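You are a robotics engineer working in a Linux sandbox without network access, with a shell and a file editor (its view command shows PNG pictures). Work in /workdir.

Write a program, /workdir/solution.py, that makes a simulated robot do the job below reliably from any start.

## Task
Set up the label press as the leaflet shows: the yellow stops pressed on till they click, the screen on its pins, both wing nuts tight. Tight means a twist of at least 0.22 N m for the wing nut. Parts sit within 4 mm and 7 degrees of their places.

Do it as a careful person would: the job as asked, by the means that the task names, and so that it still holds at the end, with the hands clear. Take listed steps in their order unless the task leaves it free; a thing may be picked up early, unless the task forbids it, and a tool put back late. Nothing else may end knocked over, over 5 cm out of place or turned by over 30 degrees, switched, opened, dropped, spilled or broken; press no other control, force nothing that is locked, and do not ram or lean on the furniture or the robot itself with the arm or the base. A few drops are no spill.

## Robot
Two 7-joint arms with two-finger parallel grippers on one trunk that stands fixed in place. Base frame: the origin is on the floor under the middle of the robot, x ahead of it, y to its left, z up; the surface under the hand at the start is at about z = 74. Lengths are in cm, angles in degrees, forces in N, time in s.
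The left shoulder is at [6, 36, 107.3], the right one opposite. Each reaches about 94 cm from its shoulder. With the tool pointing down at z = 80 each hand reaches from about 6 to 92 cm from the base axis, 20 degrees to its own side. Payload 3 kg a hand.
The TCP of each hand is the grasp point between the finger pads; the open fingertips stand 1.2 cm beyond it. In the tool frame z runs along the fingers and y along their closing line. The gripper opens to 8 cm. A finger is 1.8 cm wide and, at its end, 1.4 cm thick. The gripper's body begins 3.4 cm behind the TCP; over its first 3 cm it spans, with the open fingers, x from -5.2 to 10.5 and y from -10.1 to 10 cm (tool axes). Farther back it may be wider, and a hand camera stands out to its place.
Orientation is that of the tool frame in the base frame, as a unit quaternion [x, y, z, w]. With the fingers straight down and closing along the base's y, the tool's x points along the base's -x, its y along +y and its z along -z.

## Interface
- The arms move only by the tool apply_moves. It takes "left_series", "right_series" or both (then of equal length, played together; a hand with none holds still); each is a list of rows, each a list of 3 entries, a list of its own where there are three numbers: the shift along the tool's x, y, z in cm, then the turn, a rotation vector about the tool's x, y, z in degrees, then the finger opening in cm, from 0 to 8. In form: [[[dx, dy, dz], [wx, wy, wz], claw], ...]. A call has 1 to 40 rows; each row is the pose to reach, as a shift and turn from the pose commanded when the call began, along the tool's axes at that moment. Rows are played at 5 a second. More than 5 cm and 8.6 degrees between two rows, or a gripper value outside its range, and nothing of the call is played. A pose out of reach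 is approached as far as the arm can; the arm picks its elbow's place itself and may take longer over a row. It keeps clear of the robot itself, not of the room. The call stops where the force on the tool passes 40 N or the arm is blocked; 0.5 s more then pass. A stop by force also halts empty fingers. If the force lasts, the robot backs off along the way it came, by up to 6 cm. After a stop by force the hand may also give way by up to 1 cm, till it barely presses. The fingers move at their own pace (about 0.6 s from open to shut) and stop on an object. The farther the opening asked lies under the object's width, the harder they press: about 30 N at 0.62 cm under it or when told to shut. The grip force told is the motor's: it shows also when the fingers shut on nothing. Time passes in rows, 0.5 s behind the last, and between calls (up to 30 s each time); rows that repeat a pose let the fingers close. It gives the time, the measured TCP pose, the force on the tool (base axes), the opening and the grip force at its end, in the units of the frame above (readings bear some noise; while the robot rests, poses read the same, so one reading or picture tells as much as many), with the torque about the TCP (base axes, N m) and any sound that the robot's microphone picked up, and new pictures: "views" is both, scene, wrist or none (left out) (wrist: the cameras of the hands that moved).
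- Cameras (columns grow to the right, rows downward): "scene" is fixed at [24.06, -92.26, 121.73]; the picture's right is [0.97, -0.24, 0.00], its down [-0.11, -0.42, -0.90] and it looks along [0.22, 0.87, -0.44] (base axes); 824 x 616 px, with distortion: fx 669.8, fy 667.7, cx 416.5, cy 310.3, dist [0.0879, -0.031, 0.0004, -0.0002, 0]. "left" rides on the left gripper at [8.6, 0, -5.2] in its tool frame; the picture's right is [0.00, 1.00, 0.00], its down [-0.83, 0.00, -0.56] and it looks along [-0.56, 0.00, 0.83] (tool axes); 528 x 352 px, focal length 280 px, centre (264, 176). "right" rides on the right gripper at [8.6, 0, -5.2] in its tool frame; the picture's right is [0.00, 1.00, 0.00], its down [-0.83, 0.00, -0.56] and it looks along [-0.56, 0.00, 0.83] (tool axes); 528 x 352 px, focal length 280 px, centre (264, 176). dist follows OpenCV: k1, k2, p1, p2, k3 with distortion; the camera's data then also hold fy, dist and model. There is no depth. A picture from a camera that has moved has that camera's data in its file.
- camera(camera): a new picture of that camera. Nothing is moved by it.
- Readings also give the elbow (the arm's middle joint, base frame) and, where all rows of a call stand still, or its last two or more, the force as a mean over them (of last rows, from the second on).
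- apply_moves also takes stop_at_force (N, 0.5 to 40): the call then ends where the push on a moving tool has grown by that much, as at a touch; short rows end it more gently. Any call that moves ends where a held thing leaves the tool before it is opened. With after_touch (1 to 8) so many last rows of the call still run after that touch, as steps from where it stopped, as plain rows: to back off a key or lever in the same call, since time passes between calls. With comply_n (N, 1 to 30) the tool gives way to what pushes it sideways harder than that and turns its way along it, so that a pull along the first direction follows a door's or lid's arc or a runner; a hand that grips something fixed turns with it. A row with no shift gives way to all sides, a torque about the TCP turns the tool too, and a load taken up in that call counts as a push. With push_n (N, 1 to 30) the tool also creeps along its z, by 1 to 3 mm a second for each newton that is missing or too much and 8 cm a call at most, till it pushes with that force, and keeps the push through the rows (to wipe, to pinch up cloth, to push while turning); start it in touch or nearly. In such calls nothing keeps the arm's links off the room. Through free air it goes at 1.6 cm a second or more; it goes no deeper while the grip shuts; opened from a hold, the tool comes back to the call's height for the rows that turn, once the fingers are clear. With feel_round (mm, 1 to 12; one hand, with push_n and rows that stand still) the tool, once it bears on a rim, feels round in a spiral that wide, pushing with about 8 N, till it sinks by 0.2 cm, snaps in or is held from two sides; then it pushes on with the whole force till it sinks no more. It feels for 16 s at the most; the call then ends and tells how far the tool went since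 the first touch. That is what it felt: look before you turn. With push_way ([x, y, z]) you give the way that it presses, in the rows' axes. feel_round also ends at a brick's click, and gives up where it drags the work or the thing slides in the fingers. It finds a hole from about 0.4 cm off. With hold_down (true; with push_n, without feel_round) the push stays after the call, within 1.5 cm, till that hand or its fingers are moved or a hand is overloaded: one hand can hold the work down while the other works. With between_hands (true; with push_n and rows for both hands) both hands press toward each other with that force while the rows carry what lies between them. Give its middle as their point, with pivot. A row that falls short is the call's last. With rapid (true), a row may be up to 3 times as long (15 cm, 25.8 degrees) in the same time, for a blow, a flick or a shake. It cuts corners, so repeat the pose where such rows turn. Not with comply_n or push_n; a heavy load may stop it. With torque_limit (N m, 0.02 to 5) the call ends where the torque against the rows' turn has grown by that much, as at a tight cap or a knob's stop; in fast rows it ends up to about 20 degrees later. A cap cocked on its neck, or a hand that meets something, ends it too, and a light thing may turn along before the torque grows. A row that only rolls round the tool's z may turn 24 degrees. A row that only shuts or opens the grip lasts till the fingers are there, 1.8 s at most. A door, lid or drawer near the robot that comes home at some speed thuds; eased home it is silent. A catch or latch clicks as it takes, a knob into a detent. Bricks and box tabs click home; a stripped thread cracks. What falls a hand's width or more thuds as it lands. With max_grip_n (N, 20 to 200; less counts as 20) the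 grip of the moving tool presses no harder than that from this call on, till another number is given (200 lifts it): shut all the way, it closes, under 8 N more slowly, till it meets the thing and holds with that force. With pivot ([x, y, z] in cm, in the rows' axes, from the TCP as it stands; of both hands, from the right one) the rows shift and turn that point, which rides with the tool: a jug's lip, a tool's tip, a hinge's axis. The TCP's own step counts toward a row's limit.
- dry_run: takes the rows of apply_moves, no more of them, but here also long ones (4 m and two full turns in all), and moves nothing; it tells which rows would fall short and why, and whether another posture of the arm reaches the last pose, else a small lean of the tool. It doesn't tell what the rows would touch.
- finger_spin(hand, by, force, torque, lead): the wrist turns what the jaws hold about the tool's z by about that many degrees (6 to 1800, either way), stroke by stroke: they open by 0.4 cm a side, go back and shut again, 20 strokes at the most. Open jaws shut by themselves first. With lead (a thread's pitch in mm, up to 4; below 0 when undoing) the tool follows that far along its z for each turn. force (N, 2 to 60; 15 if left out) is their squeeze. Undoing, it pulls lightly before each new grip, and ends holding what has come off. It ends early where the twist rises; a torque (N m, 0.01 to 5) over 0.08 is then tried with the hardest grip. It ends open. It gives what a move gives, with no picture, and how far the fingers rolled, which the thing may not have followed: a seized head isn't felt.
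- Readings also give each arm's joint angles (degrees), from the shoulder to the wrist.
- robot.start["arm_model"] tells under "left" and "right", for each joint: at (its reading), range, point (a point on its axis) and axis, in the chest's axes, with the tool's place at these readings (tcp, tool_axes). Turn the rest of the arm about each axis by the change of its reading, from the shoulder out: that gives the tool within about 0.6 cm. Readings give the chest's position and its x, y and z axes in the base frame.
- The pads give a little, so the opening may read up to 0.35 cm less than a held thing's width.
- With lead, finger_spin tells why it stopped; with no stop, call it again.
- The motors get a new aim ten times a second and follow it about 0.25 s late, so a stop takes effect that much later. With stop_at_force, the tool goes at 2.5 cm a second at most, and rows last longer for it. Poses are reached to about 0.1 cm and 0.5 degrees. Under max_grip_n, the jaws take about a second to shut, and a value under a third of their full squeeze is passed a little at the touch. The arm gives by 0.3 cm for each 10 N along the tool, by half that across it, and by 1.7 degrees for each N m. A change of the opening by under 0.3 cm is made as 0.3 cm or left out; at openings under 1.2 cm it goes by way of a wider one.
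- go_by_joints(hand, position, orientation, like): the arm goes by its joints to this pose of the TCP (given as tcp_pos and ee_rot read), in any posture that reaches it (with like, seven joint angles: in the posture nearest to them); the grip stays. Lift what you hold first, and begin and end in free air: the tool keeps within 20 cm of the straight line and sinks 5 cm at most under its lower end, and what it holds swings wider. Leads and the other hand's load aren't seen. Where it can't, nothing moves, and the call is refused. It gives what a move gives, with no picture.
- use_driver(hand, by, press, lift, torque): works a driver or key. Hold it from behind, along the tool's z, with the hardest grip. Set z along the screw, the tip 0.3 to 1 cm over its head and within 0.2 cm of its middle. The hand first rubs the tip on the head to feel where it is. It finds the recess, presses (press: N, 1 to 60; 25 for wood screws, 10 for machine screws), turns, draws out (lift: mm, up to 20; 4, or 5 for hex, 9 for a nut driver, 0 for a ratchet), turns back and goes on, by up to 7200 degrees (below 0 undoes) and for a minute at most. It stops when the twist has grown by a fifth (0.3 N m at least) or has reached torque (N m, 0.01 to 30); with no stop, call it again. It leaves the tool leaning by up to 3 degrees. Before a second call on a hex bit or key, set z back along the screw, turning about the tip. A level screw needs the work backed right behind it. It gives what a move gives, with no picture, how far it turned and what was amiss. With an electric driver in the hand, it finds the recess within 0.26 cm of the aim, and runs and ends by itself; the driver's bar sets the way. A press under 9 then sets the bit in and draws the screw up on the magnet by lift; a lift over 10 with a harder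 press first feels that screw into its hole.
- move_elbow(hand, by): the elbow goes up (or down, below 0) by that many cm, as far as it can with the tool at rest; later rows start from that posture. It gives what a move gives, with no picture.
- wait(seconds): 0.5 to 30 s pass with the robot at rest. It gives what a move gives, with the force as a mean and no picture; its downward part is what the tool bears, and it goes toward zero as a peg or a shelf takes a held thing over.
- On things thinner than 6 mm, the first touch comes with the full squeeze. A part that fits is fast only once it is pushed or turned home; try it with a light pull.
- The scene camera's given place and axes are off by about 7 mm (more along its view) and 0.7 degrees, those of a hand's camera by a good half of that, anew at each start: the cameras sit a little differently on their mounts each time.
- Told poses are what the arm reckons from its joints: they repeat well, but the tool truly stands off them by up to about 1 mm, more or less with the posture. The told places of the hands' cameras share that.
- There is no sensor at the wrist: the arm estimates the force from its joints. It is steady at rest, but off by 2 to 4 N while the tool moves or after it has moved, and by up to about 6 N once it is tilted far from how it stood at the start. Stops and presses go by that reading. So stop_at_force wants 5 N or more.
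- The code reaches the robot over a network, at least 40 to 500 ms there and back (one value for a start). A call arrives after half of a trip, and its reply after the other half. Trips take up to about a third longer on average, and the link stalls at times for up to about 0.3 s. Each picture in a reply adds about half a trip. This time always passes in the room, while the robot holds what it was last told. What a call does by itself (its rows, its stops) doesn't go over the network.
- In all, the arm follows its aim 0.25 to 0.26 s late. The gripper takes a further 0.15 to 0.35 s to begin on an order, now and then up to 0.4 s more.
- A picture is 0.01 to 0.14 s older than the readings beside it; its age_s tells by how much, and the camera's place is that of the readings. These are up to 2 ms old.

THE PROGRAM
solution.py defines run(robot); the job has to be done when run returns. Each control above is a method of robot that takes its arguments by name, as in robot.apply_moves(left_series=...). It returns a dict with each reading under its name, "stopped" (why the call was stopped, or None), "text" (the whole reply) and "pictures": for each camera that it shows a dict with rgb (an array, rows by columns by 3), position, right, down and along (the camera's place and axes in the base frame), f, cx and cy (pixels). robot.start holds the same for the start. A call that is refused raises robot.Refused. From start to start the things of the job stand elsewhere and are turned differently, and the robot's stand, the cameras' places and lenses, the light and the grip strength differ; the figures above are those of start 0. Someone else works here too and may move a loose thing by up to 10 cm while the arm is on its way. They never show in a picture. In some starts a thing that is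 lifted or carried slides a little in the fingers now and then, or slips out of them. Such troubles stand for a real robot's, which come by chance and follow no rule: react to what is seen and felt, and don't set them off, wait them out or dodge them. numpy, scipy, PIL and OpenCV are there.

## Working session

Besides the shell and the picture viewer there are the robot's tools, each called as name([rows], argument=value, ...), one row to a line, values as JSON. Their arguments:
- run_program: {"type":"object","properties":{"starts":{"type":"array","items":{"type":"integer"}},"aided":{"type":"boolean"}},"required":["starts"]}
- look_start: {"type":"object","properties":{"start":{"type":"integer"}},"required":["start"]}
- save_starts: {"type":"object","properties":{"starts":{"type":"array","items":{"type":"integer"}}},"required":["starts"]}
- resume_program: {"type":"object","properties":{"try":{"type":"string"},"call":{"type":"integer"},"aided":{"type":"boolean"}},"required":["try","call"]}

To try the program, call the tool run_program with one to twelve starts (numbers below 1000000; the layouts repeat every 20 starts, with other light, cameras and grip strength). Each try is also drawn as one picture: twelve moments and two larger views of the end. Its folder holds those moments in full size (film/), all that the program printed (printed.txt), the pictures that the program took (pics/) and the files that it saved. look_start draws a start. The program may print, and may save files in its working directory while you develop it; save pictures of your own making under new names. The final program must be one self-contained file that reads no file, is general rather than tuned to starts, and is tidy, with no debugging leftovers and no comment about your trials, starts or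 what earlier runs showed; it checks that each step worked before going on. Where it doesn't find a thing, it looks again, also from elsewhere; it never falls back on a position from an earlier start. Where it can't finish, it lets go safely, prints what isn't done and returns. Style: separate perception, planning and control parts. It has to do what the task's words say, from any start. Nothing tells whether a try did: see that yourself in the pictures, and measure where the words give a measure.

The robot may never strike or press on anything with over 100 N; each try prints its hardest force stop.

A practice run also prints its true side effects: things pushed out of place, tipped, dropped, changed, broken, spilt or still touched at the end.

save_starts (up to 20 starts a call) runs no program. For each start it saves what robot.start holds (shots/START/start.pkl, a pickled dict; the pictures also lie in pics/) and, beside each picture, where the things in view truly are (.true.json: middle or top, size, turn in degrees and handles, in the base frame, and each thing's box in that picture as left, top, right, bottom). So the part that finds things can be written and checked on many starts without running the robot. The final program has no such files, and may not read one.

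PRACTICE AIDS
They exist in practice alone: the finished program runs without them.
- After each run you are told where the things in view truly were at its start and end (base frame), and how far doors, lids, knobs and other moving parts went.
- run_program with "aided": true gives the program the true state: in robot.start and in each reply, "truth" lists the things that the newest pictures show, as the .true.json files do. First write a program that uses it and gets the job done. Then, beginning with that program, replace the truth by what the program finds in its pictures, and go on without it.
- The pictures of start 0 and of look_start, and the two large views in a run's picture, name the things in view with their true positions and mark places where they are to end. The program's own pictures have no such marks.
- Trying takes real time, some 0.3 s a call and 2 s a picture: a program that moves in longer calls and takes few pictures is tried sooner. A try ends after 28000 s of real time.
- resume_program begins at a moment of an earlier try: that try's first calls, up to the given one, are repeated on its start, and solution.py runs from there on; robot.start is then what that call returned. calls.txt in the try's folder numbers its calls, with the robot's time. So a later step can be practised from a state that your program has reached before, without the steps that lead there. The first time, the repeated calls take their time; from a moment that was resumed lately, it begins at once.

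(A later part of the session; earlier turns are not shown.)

```bash
cd /workdir; ls; ls src dev runs; wc -l src/*.py dev/*.py
```

```text
dev
pics
runs
shots
solution.py
src
start0
dev:
__pycache__
build.py
edge0.py
explore_lib.py
fit_press.py
fit_press2.py
handeye.py
load.py
mont.py
tri.py
x_survey.py

runs:
002_start1
003_start0
004_start0
005_start0
006_start0
007_start0
008_start0
008_start9

src:
00_head.py
10_geometry.py
20_kit.py
30_perception.py
40_planning.py
50_control.py
   13 src/00_head.py
  144 src/10_geometry.py
   50 src/20_kit.py
  163 src/30_perception.py
   97 src/40_planning.py
   66 src/50_control.py
    6 dev/build.py
   63 dev/edge0.py
   35 dev/explore_lib.py
   43 dev/fit_press.py
   29 dev/fit_press2.py
   18 dev/handeye.py
   16 dev/load.py
   14 dev/mont.py
   36 dev/tri.py
   41 dev/x_survey.py
  834 total
```

```bash
cd /workdir; cat src/00_head.py src/10_geometry.py src/20_kit.py
```

```text
"""Sets up the label press as its leaflet shows.

Lengths are in cm, angles in degrees, forces in N. Poses are 4 x 4 matrices.
The file has five parts: geometry, the kit's dimensions, perception, planning and control.
"""
import itertools
from dataclasses import dataclass, field

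import cv2
import numpy as np
from scipy import ndimage
from scipy.spatial.transform import Rotation


# ======================================================================================
# Geometry
# ======================================================================================

UP = np.array([0.0, 0.0, 1.0])


def shift(x=0.0, y=0.0, z=0.0):
    pose = np.eye(4)
    pose[:3, 3] = x, y, z
    return pose


def turn(x=0.0, y=0.0, z=0.0):
    """The pose that turns by this rotation vector."""
    pose = np.eye(4)
    pose[:3, :3] = cv2.Rodrigues(np.radians([float(x), float(y), float(z)]))[0]
    return pose


def flat_pose(x, y, z, yaw=0.0):
    return shift(x, y, z) @ turn(z=yaw)


def inverse(pose):
    result = np.eye(4)
    result[:3, :3] = pose[:3, :3].T
    result[:3, 3] = -pose[:3, :3].T @ pose[:3, 3]
    return result


def carry(pose, points):
    return np.asarray(points, float) @ pose[:3, :3].T + pose[:3, 3]


def rotation_vector(pose):
    return Rotation.from_matrix(pose[:3, :3]).as_rotvec(degrees=True)


def heading(vector):
    return np.degrees(np.arctan2(vector[1], vector[0]))


def wrap(angle, period=360.0):
    return (angle + period / 2) % period - period / 2


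def unit(vector):
    return vector / np.linalg.norm(vector, axis=-1, keepdims=True)


def circle(radius, count):
    angles = np.linspace(0, 2 * np.pi, count, endpoint=False)
    return radius * np.c_[np.cos(angles), np.sin(angles)]


def line_samples(start, end, spacing):
    """Points along a line, clear of its ends, with their directions."""
    count = int(np.clip(np.linalg.norm(end - start) / spacing + 0.37, 3, 24))
    steps = (np.arange(count)[:, None] + 0.75) / (count + 0.5)
    return np.c_[start + steps * (end - start), np.tile(unit(end - start), (count, 1))]


def ring_samples(x, y, z, radius, spacing):
    """Points round a level circle, with their directions."""
    way = circle(1.0, int(np.clip(2 * np.pi * radius / spacing + 0.37, 12, 48)))
    level = np.zeros(len(way))
    return np.c_[way * radius + (x, y), level + z, -way[:, 1], way[:, 0], level]


class Prism:
    """A convex, anticlockwise polygon drawn out along the z axis of its own frame."""

    def __init__(self, polygon, low, high, frame=np.eye(4)):
        self.polygon, self.low, self.high, self.frame = np.array(polygon, float), low, high, frame
        sides = unit(np.roll(self.polygon, -1, axis=0) - self.polygon)
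        outward = np.c_[sides[:, 1], -sides[:, 0]]
        normals = np.vstack([np.c_[outward, np.zeros(len(sides))], UP, -UP])
        offsets = np.r_[(outward * self.polygon).sum(1), high, -low]
        self.normals = normals @ frame[:3, :3].T
        self.offsets = offsets + self.normals @ frame[:3, 3]
        self.corners = carry(frame, [(x, y, z) for z in (low, high) for x, y in self.polygon])

    def distance(self, points):
        """Signed distance, never more than the true one."""
        return (points @ self.normals.T - self.offsets).max(-1)

    def hides(self, points, eye):
        """Which points lie behind or inside the prism for this eye."""
        depth = points @ self.normals.T - self.offsets + 0.015
        rate = (eye - points) @ self.normals.T
        crossing = -depth / np.where(np.abs(rate) < 1e-9, 1e-9, rate)
        enters = np.where(rate < 0, crossing, 0).max(1)
        leaves = np.where(rate >= 0, crossing, 1).min(1)
        return np.maximum(enters, 0) < leaves

    def outline(self, eye, spacing):
        count = len(self.polygon)
        bottom, top = self.corners[:count], self.corners[count:]
        pairs = [*zip(bottom, np.roll(bottom, -1, axis=0)), *zip(top, np.roll(top, -1, axis=0))]
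        if count == 4:
            pairs += zip(bottom, top)
        return np.vstack([line_samples(a, b, spacing) for a, b in pairs])


class Cylinder(Prism):
    def __init__(self, x, y, radius, low, high):
        super().__init__(circle(radius, 16) + (x, y), low, high)
        self.centre, self.radius = np.array([x, y]), radius

    def outline(self, eye, spacing):
        parts = [ring_samples(*self.centre, z, self.radius, spacing) for z in (self.low, self.high)]
        away = eye[:2] - self.centre
        spread = np.arccos(min(1.0, self.radius / (np.linalg.norm(away) + 1e-9)))
        for angle in np.arctan2(away[1], away[0]) + np.array([spread, -spread]):
            foot = self.centre + self.radius * np.array([np.cos(angle), np.sin(angle)])
            parts.append(line_samples(np.r_[foot, self.low], np.r_[foot, self.high], spacing))
        return np.vstack(parts)


def box(xs, ys, zs):
    (x0, x1), (y0, y1) = sorted(xs), sorted(ys)
    return Prism([(x0, y0), (x1, y0), (x1, y1), (x0, y1)], *zs)


class Shape:
    """Solids, and the rims (x, y, z, radius) of their holes."""

    def __init__(self, solids, rims=(), spacing=0.3):
        self.solids, self.rims, self.spacing = list(solids), list(rims), spacing
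        self.corners = np.vstack([solid.corners for solid in self.solids])

    def outline(self, eye):
        """Points on the edges, each with its direction."""
        return np.vstack([solid.outline(eye, self.spacing) for solid in self.solids]
                         + [ring_samples(*rim, self.spacing / 2) for rim in self.rims])

    def hides(self, points, eye):
        return np.any([solid.hides(points, eye) for solid in self.solids], axis=0)

    def distance(self, points):
        return np.min([solid.distance(points) for solid in self.solids], axis=0)


# ======================================================================================
# The hand and the kit
# ======================================================================================

TABLE = 74.0
DOWN = turn(y=180)
MOUNT = shift(8.62, 0, -5.25) @ turn(y=-34.3) @ turn(z=90)
FINGERTIP = 1.2


def fingers(opening, margin=0.0):
    """Both fingers in the tool frame."""
    solids = []
    for frame in (turn(z=90) @ turn(x=90), turn(z=-90) @ turn(x=90)):
        inner = opening / 2 - margin
        outer = opening / 2 + 1.4 + margin
        tip = [(inner, -0.8), (outer, -0.8), (outer, FINGERTIP + margin), (inner, FINGERTIP + margin)]
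        shank = [(inner + 0.9, -4.2), (outer + 1.25, -4.2), (outer + 0.05, -0.6), (inner + 0.3, -0.6)]
        solids += [Prism(tip, -0.9 - margin, 0.9 + margin, frame), Prism(shank, -1.05 - margin, 1.05 + margin, frame)]
    return Shape(solids)


# The press's frame lies on the table under the platen's middle; x points to the hinge.
BOARD_TOP, LEDGE_TOP, RAIL_TOP, TAIL_TOP = 1.5, 3.8, 5.8, 4.6
PIN_TOP, LEDGE_PIN_TOP, STUD_TOP, POST_TOP, RING_TOP, SLOT_TOP = 2.6, 5.0, 7.3, 8.0, 2.7, 4.0
STOP_PINS = [(3.0, 3.7), (-3.0, 3.7), (-5.3, 0.0)]
PLATEN_PINS = [(2.5, 0.0), (-2.5, 0.0)]
REST_PINS = [(-8.0, 5.0), (-8.0, -5.0)]
LEDGE_PINS = [(8.0, 3.5), (8.0, -3.5)]
STUDS = [(10.0, 5.0), (10.0, -5.0)]
POST, RING, SLOT = (16.6, 0.0), (-1.0, 12.0), (-1.0, -12.5)
CHAMFER = 0.14

PRESS = Shape(
    [box((-10.46, 14.76), (-15.4, 15.4), (0, BOARD_TOP)),
     box((9.07, 13.97), (-8.19, 8.19), (3.3, RAIL_TOP - 0.06)),
     box((7.0, 9.07), (-8.19, 8.19), (3.33, LEDGE_TOP - 0.03)),
     box((13.97, 18.95), (-2.37, 2.37), (4.1, TAIL_TOP)),
     box((-6.37, 4.37), (-14.08, -10.92), (BOARD_TOP, SLOT_TOP - 0.06)),
     box((-5.6, 3.6), (-12.93, -12.07), (BOARD_TOP, SLOT_TOP - 0.06)),
     Cylinder(*RING, 2.93, BOARD_TOP, RING_TOP - 0.05),
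     Cylinder(*POST, 0.39, TAIL_TOP, POST_TOP - CHAMFER)]
    + [box((12.0, 14.54), (8.56 * side, 9.85 * side), (BOARD_TOP, 5.46)) for side in (1, -1)]
    + [Cylinder(*pin, 0.33, BOARD_TOP, PIN_TOP - CHAMFER) for pin in STOP_PINS + PLATEN_PINS + REST_PINS]
    + [Cylinder(*pin, 0.28, LEDGE_TOP, LEDGE_PIN_TOP - CHAMFER) for pin in LEDGE_PINS]
    + [Cylinder(*stud, 0.29, RAIL_TOP, STUD_TOP - CHAMFER) for stud in STUDS],
    [(*RING, RING_TOP - 0.05, 2.58)] + [(x, y, BOARD_TOP, 0.4) for x in (-9.3, 13.6) for y in (-14.32, 14.32)],
    spacing=0.8)
```

```bash
cd /workdir; cat src/30_perception.py src/40_planning.py src/50_control.py
```

```text
# ======================================================================================
# Perception
# ======================================================================================

class Camera:
    """What has been learnt about a hand's camera at this start."""

    def __init__(self):
        self.correction = np.eye(4)
        self.bias = np.eye(4)
        self.table_colour = None


class View:
    """A picture from a hand's camera."""

    def __init__(self, picture, camera, opening):
        self.camera, self.opening = camera, opening
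        self.rgb = np.asarray(picture["rgb"])
        self.size = np.array(self.rgb.shape[1::-1])
        self.focal = picture["f"]
        self.centre = np.array([picture["cx"], picture["cy"]]) - 0.5
        self.told = shift(*picture["position"])
        self.told[:3, :3] = Rotation.from_matrix(np.c_[picture["right"], picture["down"], picture["along"]]).as_matrix()
        root = np.sqrt(self.rgb.astype(np.float32) + 8)
        self.contrast = cv2.GaussianBlur(2 * root - root.mean(2, keepdims=True), (0, 0), 0.6)

    @property
    def pose(self):
        return self.camera.bias @ self.told @ self.camera.correction

    @property
    def tool(self):
        return self.camera.bias @ self.told @ inverse(MOUNT)

    def project(self, points):
        """The pixels of these points, and their depths."""
        local = carry(inverse(self.pose), points)
        return self.centre + self.focal * local[..., :2] / np.maximum(local[..., 2:], 0.1), local[..., 2]

    def shows(self, pixels, depths, border=0):
        return (depths > 2) & (pixels >= border).all(-1) & (pixels <= self.size - 1 - border).all(-1)

    def cover(self, shape, pose):
        """The pixels that a shape fills."""
        mask = np.zeros(self.rgb.shape[:2], np.uint8)
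        for solid in shape.solids:
            pixels, depths = self.project(carry(pose, solid.corners))
            if depths.min() > 1:
                cv2.fillConvexPoly(mask, cv2.convexHull(np.round(pixels * 8).astype(np.int32)), 1, shift=3)
        return mask > 0

    def finger_cover(self):
        return self.cover(fingers(self.opening, 0.25), self.tool)


# ---- Fitting a shape to the edges in pictures ----

class EdgeScan:
    """The picture's contrast across each visible edge point of a shape."""

    STEP = 0.5

    def __init__(self, view, shape, pose, reach, blockers):
        eye = view.pose[:3, 3]
        own_eye = carry(inverse(pose), eye)
        outline = shape.outline(own_eye)
        points = carry(pose, outline[:, :3])
        pixels, depths = view.project(points)
        tangents = view.project(points + 0.01 * outline[:, 3:] @ pose[:3, :3].T)[0] - pixels
        keep = view.shows(pixels, depths, 4) & (np.linalg.norm(tangents, axis=1) * depths > 0.0025 * view.focal)
        for other, other_pose in [(shape, pose), (fingers(view.opening, 0.08), view.tool), *blockers]:
            back = inverse(other_pose)
            if keep.any():
                keep[keep] = ~other.hides(carry(back, points[keep]), carry(back, eye))
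        self.count = int(keep.sum())
        if not self.count:
            return
        points, pixels, depths, tangents = points[keep], pixels[keep], depths[keep], unit(tangents[keep])
        normals = np.c_[-tangents[:, 1], tangents[:, 0]]
        slope = np.c_[normals * view.focal, -(normals * (pixels - view.centre)).sum(1)] / depths[:, None]
        slope = slope @ view.pose[:3, :3].T
        self.jacobian = np.c_[slope, np.radians(np.cross(points - pose[:3, 3], slope))]
        offsets = np.arange(-reach - 1, reach + 1.01, self.STEP)
        lanes = []
        for lane in (-1, 0, 1):
            grid = ((pixels + lane * tangents)[:, None] + offsets[:, None] * normals[:, None]).astype(np.float32)
            lanes.append(cv2.remap(view.contrast, grid[..., 0], grid[..., 1], cv2.INTER_CUBIC, None, cv2.BORDER_REPLICATE))
        profile = sum(lanes) / 3
        self.offsets = offsets[1:-1]
        self.across = np.linalg.norm(profile[:, 2:] - profile[:, :-2], axis=2)
        self.along = np.linalg.norm(lanes[2] - lanes[0], axis=2)[:, 1:-1] / 2

    def votes(self, twists):
        """How well the edges would be met after each of these small moves."""
        response = np.sqrt(np.clip((self.across - self.along - 0.15) / 2.5, 0, 1))
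        response = ndimage.gaussian_filter1d(response, 1.5, axis=1)
        columns = np.round((twists @ self.jacobian.T - self.offsets[0]) / self.STEP).astype(int)
        return response[np.arange(self.count), np.clip(columns, 0, len(self.offsets) - 1)].sum(1)

    def matches(self):
        """For each point: the offset of the likeliest edge, and how clear that edge is."""
        strength = self.across
        peaks = (strength[:, 1:-1] >= strength[:, 2:]) & (strength[:, 1:-1] > strength[:, :-2])
        merit = peaks * strength[:, 1:-1] * np.exp(-0.5 * (self.offsets[1:-1] / (0.6 * self.offsets[-2])) ** 2)
        rows, best = np.arange(self.count), merit.argmax(1) + 1
        before, peak, after = strength[rows, best - 1], strength[rows, best], strength[rows, best + 1]
        nudge = np.clip(0.5 * (before - after) / np.minimum(before - 2 * peak + after, -1e-6), -1, 1)
        clarity = np.clip((peak - 0.5 * self.along[rows, best] - 0.3) / 1.2, 0, 1) * peaks.any(1)
        return self.offsets[best] + self.STEP * nudge, clarity


def twisted(pose, twist):
    """The pose after a shift and a turn about its own origin, both along the base's axes."""
    result = turn(*twist[3:]) @ pose
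    result[:3, 3] = pose[:3, 3] + twist[:3]
    return result


def freedom(x=0.0, y=0.0, z=0.0, tilt=0.0, yaw=0.0):
    """The ways in which a fit may move, each as far as is to be expected."""
    ways = np.diag([x, y, z, tilt, tilt, yaw])
    return ways[ways.any(1)]


def scan_edges(views, shape, pose, reach, blockers):
    scans = [EdgeScan(view, shape, pose, reach, blockers) for view in views]
    return [scan for scan in scans if scan.count]


def search_pose(views, shape, pose, ways, blockers=()):
    """The best pose on a grid that spans up to three ways."""
    scans = scan_edges(views, shape, pose, 2, blockers)
    if not scans:
        return pose
    spans = np.max([np.abs(scan.jacobian @ ways.T).max(0) for scan in scans], axis=0)
    axes = [np.linspace(-1, 1, 2 * int(np.clip(span / 1.3, 1, 10)) + 1) for span in spans]
    steps = np.array(list(itertools.product(*axes)))
    scans = scan_edges(views, shape, pose, int(min(np.linalg.norm(spans), 50)) + 3, blockers)
    votes = sum(scan.votes(steps @ ways) for scan in scans) * (1 - 0.03 * (steps ** 2).sum(1))
    return twisted(pose, steps[votes.argmax()] @ ways)


def fit_pose(views, shape, pose, ways, blockers=(), reaches=(4, 3, 2, 2)):
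    """The pose that puts the shape's edges on those in the pictures, and the share of them that were met."""
    total, quality = np.zeros(len(ways)), 0.0
    for reach in reaches:
        scans = scan_edges(views, shape, pose, reach, blockers)
        if sum(scan.count for scan in scans) < 8:
            return pose, 0.0
        jacobian = np.vstack([scan.jacobian for scan in scans]) @ ways.T
        offsets, clarity = np.hstack([scan.matches() for scan in scans])
        step = np.zeros(len(ways))
        for _ in range(8):
            weights = clarity / (1 + ((offsets - jacobian @ step) / (0.3 * reach)) ** 2) ** 2
            normal = jacobian.T @ (jacobian * weights[:, None]) + np.eye(len(ways))
            step = np.linalg.solve(normal, jacobian.T @ (weights * offsets) - total)
        total += step
        pose = twisted(pose, step @ ways)
        quality = np.mean((np.abs(offsets - jacobian @ step) < 1) * np.minimum(1, 2 * clarity))
    return pose, float(quality)


# ======================================================================================
# Planning
# ======================================================================================

def split_turn(pose):
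    """A tool's orientation as a heading and, after it, a lean (a level rotation vector)."""
    x, y, z, w = Rotation.from_matrix(pose[:3, :3] @ DOWN[:3, :3].T).as_quat()
    yaw = wrap(2 * np.degrees(np.arctan2(z, w)))
    return yaw, rotation_vector(turn(z=-yaw) @ pose @ inverse(DOWN))


def tool_pose(position, yaw=0.0, pitch=0.0, roll=0.0):
    """The fingers point down and the camera looks along the heading. Pitch raises the camera's side."""
    return flat_pose(*position, yaw) @ turn(roll, pitch) @ DOWN


def viewing_pose(target, distance, yaw=0.0, pitch=0.0):
    """The tool's pose that has the target in the middle of its camera's picture."""
    return tool_pose(target, yaw, pitch) @ turn(*rotation_vector(MOUNT)) @ shift(z=-distance) @ inverse(MOUNT)


def path_between(start, goal, yaw_change=None, step=4.0, swing=7.5):
    """Poses along a straight way, easing in and out."""
    (yaw, lean), (goal_yaw, goal_lean) = split_turn(start), split_turn(goal)
    yaw_change = wrap(goal_yaw - yaw) if yaw_change is None else yaw_change
    way = goal[:3, 3] - start[:3, 3]
    rows = max(np.linalg.norm(way) / step, np.hypot(yaw_change, 1.3 * np.linalg.norm(goal_lean - lean)) / swing)
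    count = int(np.ceil(rows + 1e-6))
    speeds = np.ones(count) if count < 3 else np.r_[0.35, 0.7, np.ones(count - 2), 0.7, 0.35]
    return [tool_pose(start[:3, 3] + share * way, yaw + share * yaw_change) @ DOWN @ turn(*(lean + share * (goal_lean - lean))) @ DOWN
            for share in np.cumsum(speeds) / speeds.sum()]


class Kinematics:
    """An arm's joints. It works on many postures at once."""

    def __init__(self, model, chest):
        self.rest = np.array(model["at"], float)
        self.low, self.high = np.array(model["range"], float).T
        self.points = carry(chest, model["point"])
        self.axes = unit(np.array(model["axis"], float) @ chest[:3, :3].T)
        tool = shift(*model["tcp"])
        tool[:3, :3] = Rotation.from_matrix(np.array(model["tool_axes"], float).T).as_matrix()
        self.tool = chest @ tool
        self.shoulder = self.points[0]
        self.cross = np.cross(np.eye(3), self.axes[:, None])

    def links(self, joints):
        """How far each link has moved from its rest, as poses."""
        angles = np.radians(joints - self.rest)[..., None, None]
        turns = np.eye(3) + np.sin(angles) * self.cross + (1 - np.cos(angles)) * self.cross @ self.cross
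        links = np.tile(np.eye(4), (len(joints), 7, 1, 1))
        links[..., :3, :3] = turns
        links[..., :3, 3] = self.points - (turns @ self.points[..., None])[..., 0]
        for joint in range(1, 7):
            links[:, joint] = links[:, joint - 1] @ links[:, joint]
        return links

    def bearing(self, pose):
        return heading(pose[:3, 3] - self.shoulder)

    def roll_for(self, pose):
        """The last joint's angle for this pose's heading with the tool pointing down."""
        change = split_turn(pose)[0] - split_turn(self.tool)[0] - self.bearing(pose) + self.bearing(self.tool)
        middle = (self.low[6] + self.high[6]) / 2
        return middle + wrap(self.rest[6] + change * np.sign(self.axes[6, 2]) - middle)

    def yaw_change(self, start, goal):
        """The turn between two poses that keeps the last joint clear of its ends."""
        rolled = (self.roll_for(goal) - self.roll_for(start)) * np.sign(self.axes[6, 2])
        return rolled + self.bearing(goal) - self.bearing(start)

    def postures(self, poses):
        """Elbow-up joint angles for these poses, and the room (degrees) that each leaves to the joints' ends."""
        poses = np.array(poses)
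        joints = np.tile([0, 15, 0, 120, 0, 45, 0.0], (len(poses), 1))
        joints[:, 0] = [self.bearing(pose) * np.sign(self.axes[0, 2]) for pose in poses]
        joints[:, 6] = [self.roll_for(pose) for pose in poses]
        ease = np.array([1, 1, 0.15, 1, 1, 1, 1])
        for _ in range(24):
            links = self.links(joints)
            tools = links[:, 6] @ self.tool
            axes = (links[..., :3, :3] @ self.axes[..., None])[..., 0]
            points = (links[..., :3, :3] @ self.points[..., None])[..., 0] + links[..., :3, 3]
            twist = Rotation.from_matrix(poses[:, :3, :3] @ tools[:, :3, :3].transpose(0, 2, 1)).as_rotvec()
            error = np.c_[(poses[:, :3, 3] - tools[:, :3, 3]) / 30, twist]
            jacobian = np.concatenate([np.cross(axes, tools[:, None, :3, 3] - points) / 30, axes], axis=2)
            eased = jacobian * ease[:, None]
            gram = jacobian.transpose(0, 2, 1) @ eased + 0.002 * np.eye(6)
            step = np.degrees(eased @ np.linalg.solve(gram, error[..., None]))[..., 0]
            joints += step / np.maximum(1, np.abs(step).max(1, keepdims=True) / 15)
            joints[:, 3] = np.maximum(joints[:, 3], 28)
        room = np.minimum(joints - self.low, self.high - joints).min(1)
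        room = np.minimum(room, np.minimum(joints[:, 5] - 8, 2 * (joints[:, 3] - 28)))
        return joints, np.where(np.linalg.norm(error, axis=1) < 0.01, room, -1.0)


# ======================================================================================
# Control
# ======================================================================================

class Setback(Exception):
    """A step did not go as planned."""


class Arm:
    """One arm. It keeps track of the pose that it was last told, since all moves count from that."""

    def __init__(self, robot, side):
        self.robot, self.side = robot, side
        self.outward = 1 if side == "left" else -1
        self.camera = Camera()
        chest = shift(*robot.start["chest position"])
        chest[:3, :3] = np.array(robot.start["chest axes"]).T
        self.kinematics = Kinematics(robot.start["arm_model"][side], chest)
        self.skew = np.zeros(3)
        self.read(robot.start)
        self.pose, self.opening = self.measured.copy(), min(8.0, self.gap)

    def read(self, reply):
        self.reply = reply
        if self.side + "_tcp_pos" in reply:
            self.measured = shift(*(reply[self.side + "_tcp_pos"] + self.skew))
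            self.measured[:3, :3] = Rotation.from_quat(reply[self.side + "_ee_rot"]).as_matrix()
            self.gap = reply[self.side + "_finger_gap"]
            self.force = np.array(reply[self.side + "_ft_force"])
            self.torque = np.array(reply[self.side + "_ft_torque"])
            self.joints = np.array(reply[self.side + "_joint angles"])

    def rows(self, poses):
        moves = [inverse(self.pose) @ pose for pose in poses]
        return {self.side + "_series": [[move[:3, 3].tolist(), rotation_vector(move).tolist(), float(self.opening)]
                                        for move in moves]}

    def play(self, poses, **options):
        """Goes through the poses; true if nothing stopped the tool or held it back."""
        for first in range(0, len(poses), 40):
            part = poses[first:first + 40]
            self.read(self.robot.apply_moves(**self.rows(part), **options))
            miss = inverse(part[-1]) @ self.measured
            if self.reply["stopped"] or np.linalg.norm(miss[:3, 3]) > 0.35 or np.linalg.norm(rotation_vector(miss)) > 1.2:
                self.pose = self.measured.copy()
                return False
            self.pose = part[-1]
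        return True

    def move(self, goal, step=4.0, **options):
        return self.play(path_between(self.pose, goal, self.kinematics.yaw_change(self.pose, goal), step), **options)

    def set_opening(self, opening, **options):
        self.opening = float(np.clip(opening, 0, 8))
        self.play([self.pose], **options)

    def look(self):
        """A new picture. The camera's place also tells most finely where the tool stands."""
        view = View(self.robot.camera(camera=self.side)["pictures"][self.side], self.camera, self.gap)
        change = 0.5 * (view.tool[:3, 3] - self.measured[:3, 3])
        self.skew = self.skew + change
        self.measured[:3, 3] += change
        self.pose = view.tool
        return view
```

```bash
cd /workdir; cat dev/load.py dev/build.py dev/x_survey.py dev/mont.py; cat dev/handeye.py
```

```text
import sys,pickle,glob,json,time
sys.path.insert(0,'/workdir/dev')
from mont import mont
for _f in sorted(glob.glob('/workdir/src/*.py')): exec(compile(open(_f).read(),_f,'exec'))
np.set_printoptions(precision=3,suppress=True,linewidth=170)
def pic(path):
    d=json.load(open(path+'.json')); d['rgb']=cv2.imread(path+'.png')[:,:,::-1].copy(); return d
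def draw(v,items,scale=2,crop=None,colour=(0,255,0)):
    im=cv2.resize(v.rgb[:,:,::-1],None,fx=scale,fy=scale,interpolation=cv2.INTER_CUBIC); pts=[]
    for shape,T in items:
        eye=carry(inverse(T),v.pose[:3,3]); S=shape.outline(eye); S=S[~shape.hides(S[:,:3],eye)]
        p,z=v.project(carry(T,S[:,:3])); p=p[(z>1)&(np.abs(p)<2000).all(1)]; pts.append(p)
        for q in p: cv2.circle(im,tuple(((q+.5)*scale*16-8).astype(int)),16,colour,-1,cv2.LINE_AA,4)
    if crop and len(pts[0]):
        c=((pts[0].min(0)+pts[0].max(0))/2*scale); im=cv2.getRectSubPix(im,(crop,crop),(float(c[0]),float(c[1])))
    return im[::-1,::-1].copy()
import glob,sys
def source(): return ''.join(open(f).read() for f in sorted(glob.glob('/workdir/src/*.py')))
if __name__=='__main__':
    s=source().rstrip()+'\n'
    for extra in sys.argv[1:]: s+='\n\n'+open(extra).read()
    open('/workdir/solution.py','w').write(s)
def run(robot):
    import pickle,time
    arms=[Arm(robot,'left'),Arm(robot,'right')]
    log=[]; truth={}
    def note(d):
        for t in d.get('truth',[]) if isinstance(d.get('truth'),list) else d.get('truth',{}).get('things',[]): truth[(t['name'],tuple(t.get('centre',t.get('top'))))]=t
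    note(robot.start)
    def snap(a,tag):
        d=robot.camera(camera=a.side); note(d); log.append((a.side,tag,a.gap,d['pictures'][a.side],a.pose.copy(),a.measured.copy()))
        if len(log)==1: print({k:v for k,v in d.items() if k not in('pictures',)})
    def park(a): a.move(tool_pose((36,58*a.outward,103)))
    for a in arms:
        a.move(shift(z=104-a.pose[2,3])@a.pose); park(a)
    for a in arms:
        for x,y,pitch in [(40,56,22),(64,54,15),(64,32,15),(40,32,22),(40,8,22),(64,8,15)]:
            ok=a.move(tool_pose((x,y*a.outward,102.5),0,pitch)); snap(a,'survey')
            if not ok: print('short',a.side,x,y,a.reply['text'])
        a.move(tool_pose((45,30*a.outward,103))); park(a)
    rail=[t for t in truth.values() if 'rail' in t['name']]
    print(rail)
    # coarse press place from red
    pts=[]
    gx,gy=np.meshgrid(np.arange(25,95,0.4),np.arange(-35,20,0.4),indexing='ij'); P=np.dstack([gx,gy,np.full_like(gx,79.8)])
    hit=0;seen=0
    for side,tag,gap,p,_,_ in log:
        v=View(p,Camera(),gap); px,z=v.project(P); ok=v.shows(px,z); px=px.astype(np.float32)
        f=v.rgb.astype(float); red=((f[...,0]>1.9*f[...,1])&(f[...,0]>1.8*f[...,2])&(f[...,2]>0.6*f[...,1])&(f[...,0]>50)).astype(np.float32)
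        ok&=cv2.remap(v.finger_cover().astype(np.float32),px[...,0],px[...,1],cv2.INTER_LINEAR)<0.1
        hit=hit+ok*cv2.remap(red,px[...,0],px[...,1],cv2.INTER_LINEAR); seen=seen+ok
    m=hit/np.maximum(seen,2)>0.6; lab,n=ndimage.label(m); k=np.argmax(np.bincount(lab.ravel())[1:])+1
    c=P[lab==k].mean(0); press=shift(c[0]-11.7,c[1],74); print('press',press[:3,3])
    for a in arms:
        a.move(tool_pose((45,25*a.outward,100)))
        for yaw,pitch,tx,dist in [(0,25,2,26),(-45,-5,0,22),(40,0,3,24),(90,0,12,22),(125,25,4,24),(170,0,3,22)]:
            c=[viewing_pose(carry(press,(tx,dy*a.outward,2)),dist,-a.outward*yaw,pitch*k) for dy in (0,4,8,12) for k in (1,0.4,0)]
            q,room=a.kinematics.postures(c); g=[p for p,r in zip(c,room) if r>8]
            if not g: print('none',a.side,yaw,room.round()); continue
            ok=a.move(g[0]); snap(a,'tour')
            if not ok: print('short',a.side,yaw,a.reply['text'])
        a.move(tool_pose((45,25*a.outward,100))); park(a)
    pickle.dump((log,list(truth.values())),open('log.pkl','wb'))
import sys,cv2,numpy as np
def mont(files,out,cols=3,scale=1.0,rot=False):
    ims=[cv2.imread(f) if isinstance(f,str) else f for f in files]
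    if rot: ims=[i[::-1,::-1] for i in ims]
    ims=[cv2.resize(i,None,fx=scale,fy=scale,interpolation=cv2.INTER_CUBIC if scale>1 else cv2.INTER_AREA) for i in ims]
    h=max(i.shape[0] for i in ims); w=max(i.shape[1] for i in ims)
    rows=(len(ims)+cols-1)//cols
    M=np.zeros((rows*h,cols*w,3),np.uint8)
    for k,i in enumerate(ims):
        M[k//cols*h:k//cols*h+i.shape[0],k%cols*w:k%cols*w+i.shape[1]]=i
        if isinstance(files[k],str): cv2.putText(M,files[k].split('/')[-1][:-4],(k%cols*w+3,k//cols*h+14),0,0.45,(0,255,255),1)
    cv2.imwrite(out,M)
if __name__=='__main__':
    mont(sys.argv[5:],sys.argv[1],int(sys.argv[2]),float(sys.argv[3]),sys.argv[4]=='1')
exec(open('/workdir/dev/edge0.py').read())
from scipy.optimize import least_squares
log=pickle.load(open('/workdir/runs/006_start0/log.pkl','rb'))
Ts,H,d=pickle.load(open('/tmp/pnp.pkl','rb'))
MOUNT=np.eye(4); MOUNT[:3,:3]=Rotation.from_matrix(np.array([[0,1,0],[-0.8262,0,-0.5633],[-0.5633,0,0.8262]]).T).as_matrix(); MOUNT[:3,3]=8.62,0,-5.25
for mode in ('cam','tcp'):
  views=[V(d['pictures'][s],s,d) for s,d in log[:29]]
  if mode=='tcp':
    for v in views: v.T[:3,3]=v.tcp+(v.T@inverse(MOUNT))[:3,:3]@MOUNT[:3,3]
  for ids in (range(19),range(19,29)):
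    def errs(x):
        P=shift(*x[:3])@turn(x[10],x[11],x[3]); out=[]
        for i in ids:
            T=Ts[i].copy(); T[:3,3]*=1+x[12]
            E=T@inverse(inverse(views[i].T@shift(*x[4:7])@turn(*x[7:10]))@P); out.append(np.r_[E[:3,3],rotation_vector(E)])
        return np.array(out)
    r=least_squares(lambda x:(errs(x)*[1,1,1,.5,.5,.5]).ravel(),[44,-3,74]+[0]*10)
    print(mode,r.x); e=errs(r.x); print(' rms',np.sqrt((e**2).mean(0)),'max',np.abs(e).max(0))
```

View /workdir/start0/pics/000_scene.png

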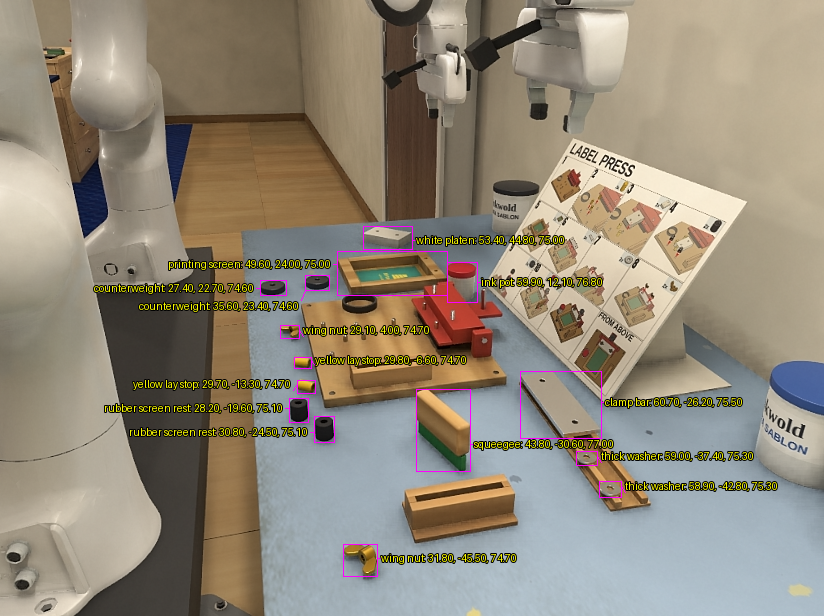

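```bash
cd /workdir; cat shots/0/pics/*scene*.true.json | head -c 6000; ls shots/0 shots/0/pics runs/008_start0 runs/008_start0/pics pics
```

```text
{"time_s": 0.0, "things": [{"name": "white platen", "centre": [53.4, 44.8, 75.0], "size": [5.8, 9.0, 2.0], "yaw": 48.0, "tilt": 0, "foot_top_z": [74.0, 76.0], "box": [363, 226, 412, 249]}, {"name": "rubber screen rest", "centre": [28.2, -19.6, 75.1], "size": [2.2, 2.1, 2.3], "yaw": 96.0, "tilt": 0, "foot_top_z": [74.0, 76.3], "box": [289, 398, 308, 422]}, {"name": "rubber screen rest", "centre": [30.8, -24.5, 75.1], "size": [2.2, 2.1, 2.3], "yaw": -11.0, "tilt": 0, "foot_top_z": [74.0, 76.3], "box": [314, 416, 334, 442]}, {"name": "printing screen", "centre": [49.6, 24.0, 75.0], "size": [15.0, 18.0, 2.0], "yaw": -89.0, "tilt": 0, "foot_top_z": [74.0, 76.0], "box": [337, 251, 447, 295]}, {"name": "clamp bar", "centre": [60.7, -26.2, 75.5], "size": [14.0, 4.8, 0.6], "yaw": -91.0, "tilt": 0, "foot_top_z": [75.2, 75.8], "box": [520, 371, 601, 438]}, {"name": "thick washer", "centre": [59.0, -37.4, 75.3], "size": [2.2, 2.1, 0.2], "yaw": -91.0, "tilt": 0, "foot_top_z": [75.2, 75.4], "box": [576, 451, 597, 465]}, {"name": "counterweight", "centre": [35.6, 23.4, 74.6], "size": [4.4, 4.4, 1.2], "yaw": -146.0, "tilt": 0, "foot_top_z": [74.0, 75.2], "box": [305, 275, 329, 290]}, {"name": "thick washer", "centre": [58.9, -42.8, 75.3], "size": [2.2, 2.1, 0.2], "yaw": -91.0, "tilt": 0, "foot_top_z": [75.2, 75.4], "box": [599, 481, 621, 497]}, {"name": "counterweight", "centre": [27.4, 22.7, 74.6], "size": [4.4, 4.4, 1.2], "yaw": -141.0, "tilt": 0, "foot_top_z": [74.0, 75.2], "box": [260, 280, 286, 295]}, {"name": "squeegee", "centre": [43.8, -30.6, 77.0], "size": [1.8, 9.0, 6.1], "yaw": 18.0, "tilt": 0, "foot_top_z": [74.0, 80.1], "box":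 [416, 389, 470, 471]}, {"name": "ink pot", "centre": [59.9, 12.1, 76.8], "size": [5.2, 5.2, 5.7], "yaw": -179.0, "tilt": 0, "foot_top_z": [74.0, 79.7], "box": [447, 262, 477, 302]}, {"name": "yellow lay stop", "centre": [58.6, -4.4, 74.7], "size": [1.4, 1.3, 2.2], "yaw": -72.0, "tilt": 90, "foot_top_z": [74.0, 75.3]}, {"name": "yellow lay stop", "centre": [29.7, -13.3, 74.7], "size": [1.4, 1.3, 2.2], "yaw": -126.0, "tilt": 90, "foot_top_z": [74.0, 75.3], "box": [297, 380, 315, 393]}, {"name": "yellow lay stop", "centre": [29.8, -6.6, 74.7], "size": [1.4, 1.3, 2.2], "yaw": 64.0, "tilt": 90, "foot_top_z": [74.0, 75.3], "box": [294, 357, 311, 368]}, {"name": "wing nut", "centre": [29.1, 4.0, 74.7], "size": [4.0, 1.5, 2.1], "yaw": -63.0, "tilt": 90, "foot_top_z": [74.0, 75.5], "box": [280, 325, 299, 338]}, {"name": "wing nut", "centre": [31.8, -45.5, 74.7], "size": [4.0, 1.5, 2.1], "yaw": -65.0, "tilt": 90, "foot_top_z": [74.0, 75.5], "box": [343, 544, 377, 576]}]}pics:

runs/008_start0:
calls.txt
film
film.png
log.pkl
pics
printed.txt
solution.py

runs/008_start0/pics:
000_left.json
000_left.png
000_right.json
000_right.png
000_scene.json
000_scene.png
008_left.json
008_left.png
010_left.json
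010_left.png
013_left.json
013_left.png
015_left.json
015_left.png
018_left.json
018_left.png
020_left.json
020_left.png
025_right.json
025_right.png
028_right.json
028_right.png
030_right.json
030_right.png
033_right.json
033_right.png
035_right.json
035_right.png
038_right.json
038_right.png
045_left.json
045_left.png
047_left.json
047_left.png
050_left.json
050_left.png
052_left.json
052_left.png
055_left.json
055_left.png
057_left.json
057_left.png
064_right.json
064_right.png
067_right.json
067_right.png
069_right.json
069_right.png
072_right.json
072_right.png
074_right.json
074_right.png
077_right.json
077_right.png

shots/0:
pics
start.pkl

shots/0/pics:
000_left.json
000_left.png
000_left.true.json
000_right.json
000_right.png
000_right.true.json
000_scene.json
000_scene.png
000_scene.true.json
```

```bash
cd /workdir; ls runs/003_start0/pics runs/004_start0/pics runs/005_start0/pics | grep png | tr '\n' ' '; ls /tmp/*.png | head -50; python3 dev/mont.py /tmp/m.png 3 1.0 1 runs/008_start0/pics/0{08,10,13,15,18,20}_left.png runs/008_start0/pics/0{25,28,30,33,35,38}_right.png
```

```text
000_left.png 000_right.png 000_scene.png 002_right.png 003_right.png 005_right.png 006_right.png 007_right.png 009_right.png 010_right.png 011_right.png 013_right.png 014_right.png 000_left.png 000_right.png 000_scene.png 003_right.png 005_right.png 006_right.png 007_right.png 009_right.png 011_right.png 013_right.png 015_right.png 017_right.png 018_right.png 019_right.png 022_right.png 024_right.png 026_right.png 029_left.png 031_left.png 032_left.png 034_left.png 000_left.png 000_right.png 000_scene.png 024_scene.png 041_scene.png /tmp/m.png
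/tmp/m2.png
/tmp/m3.png
```

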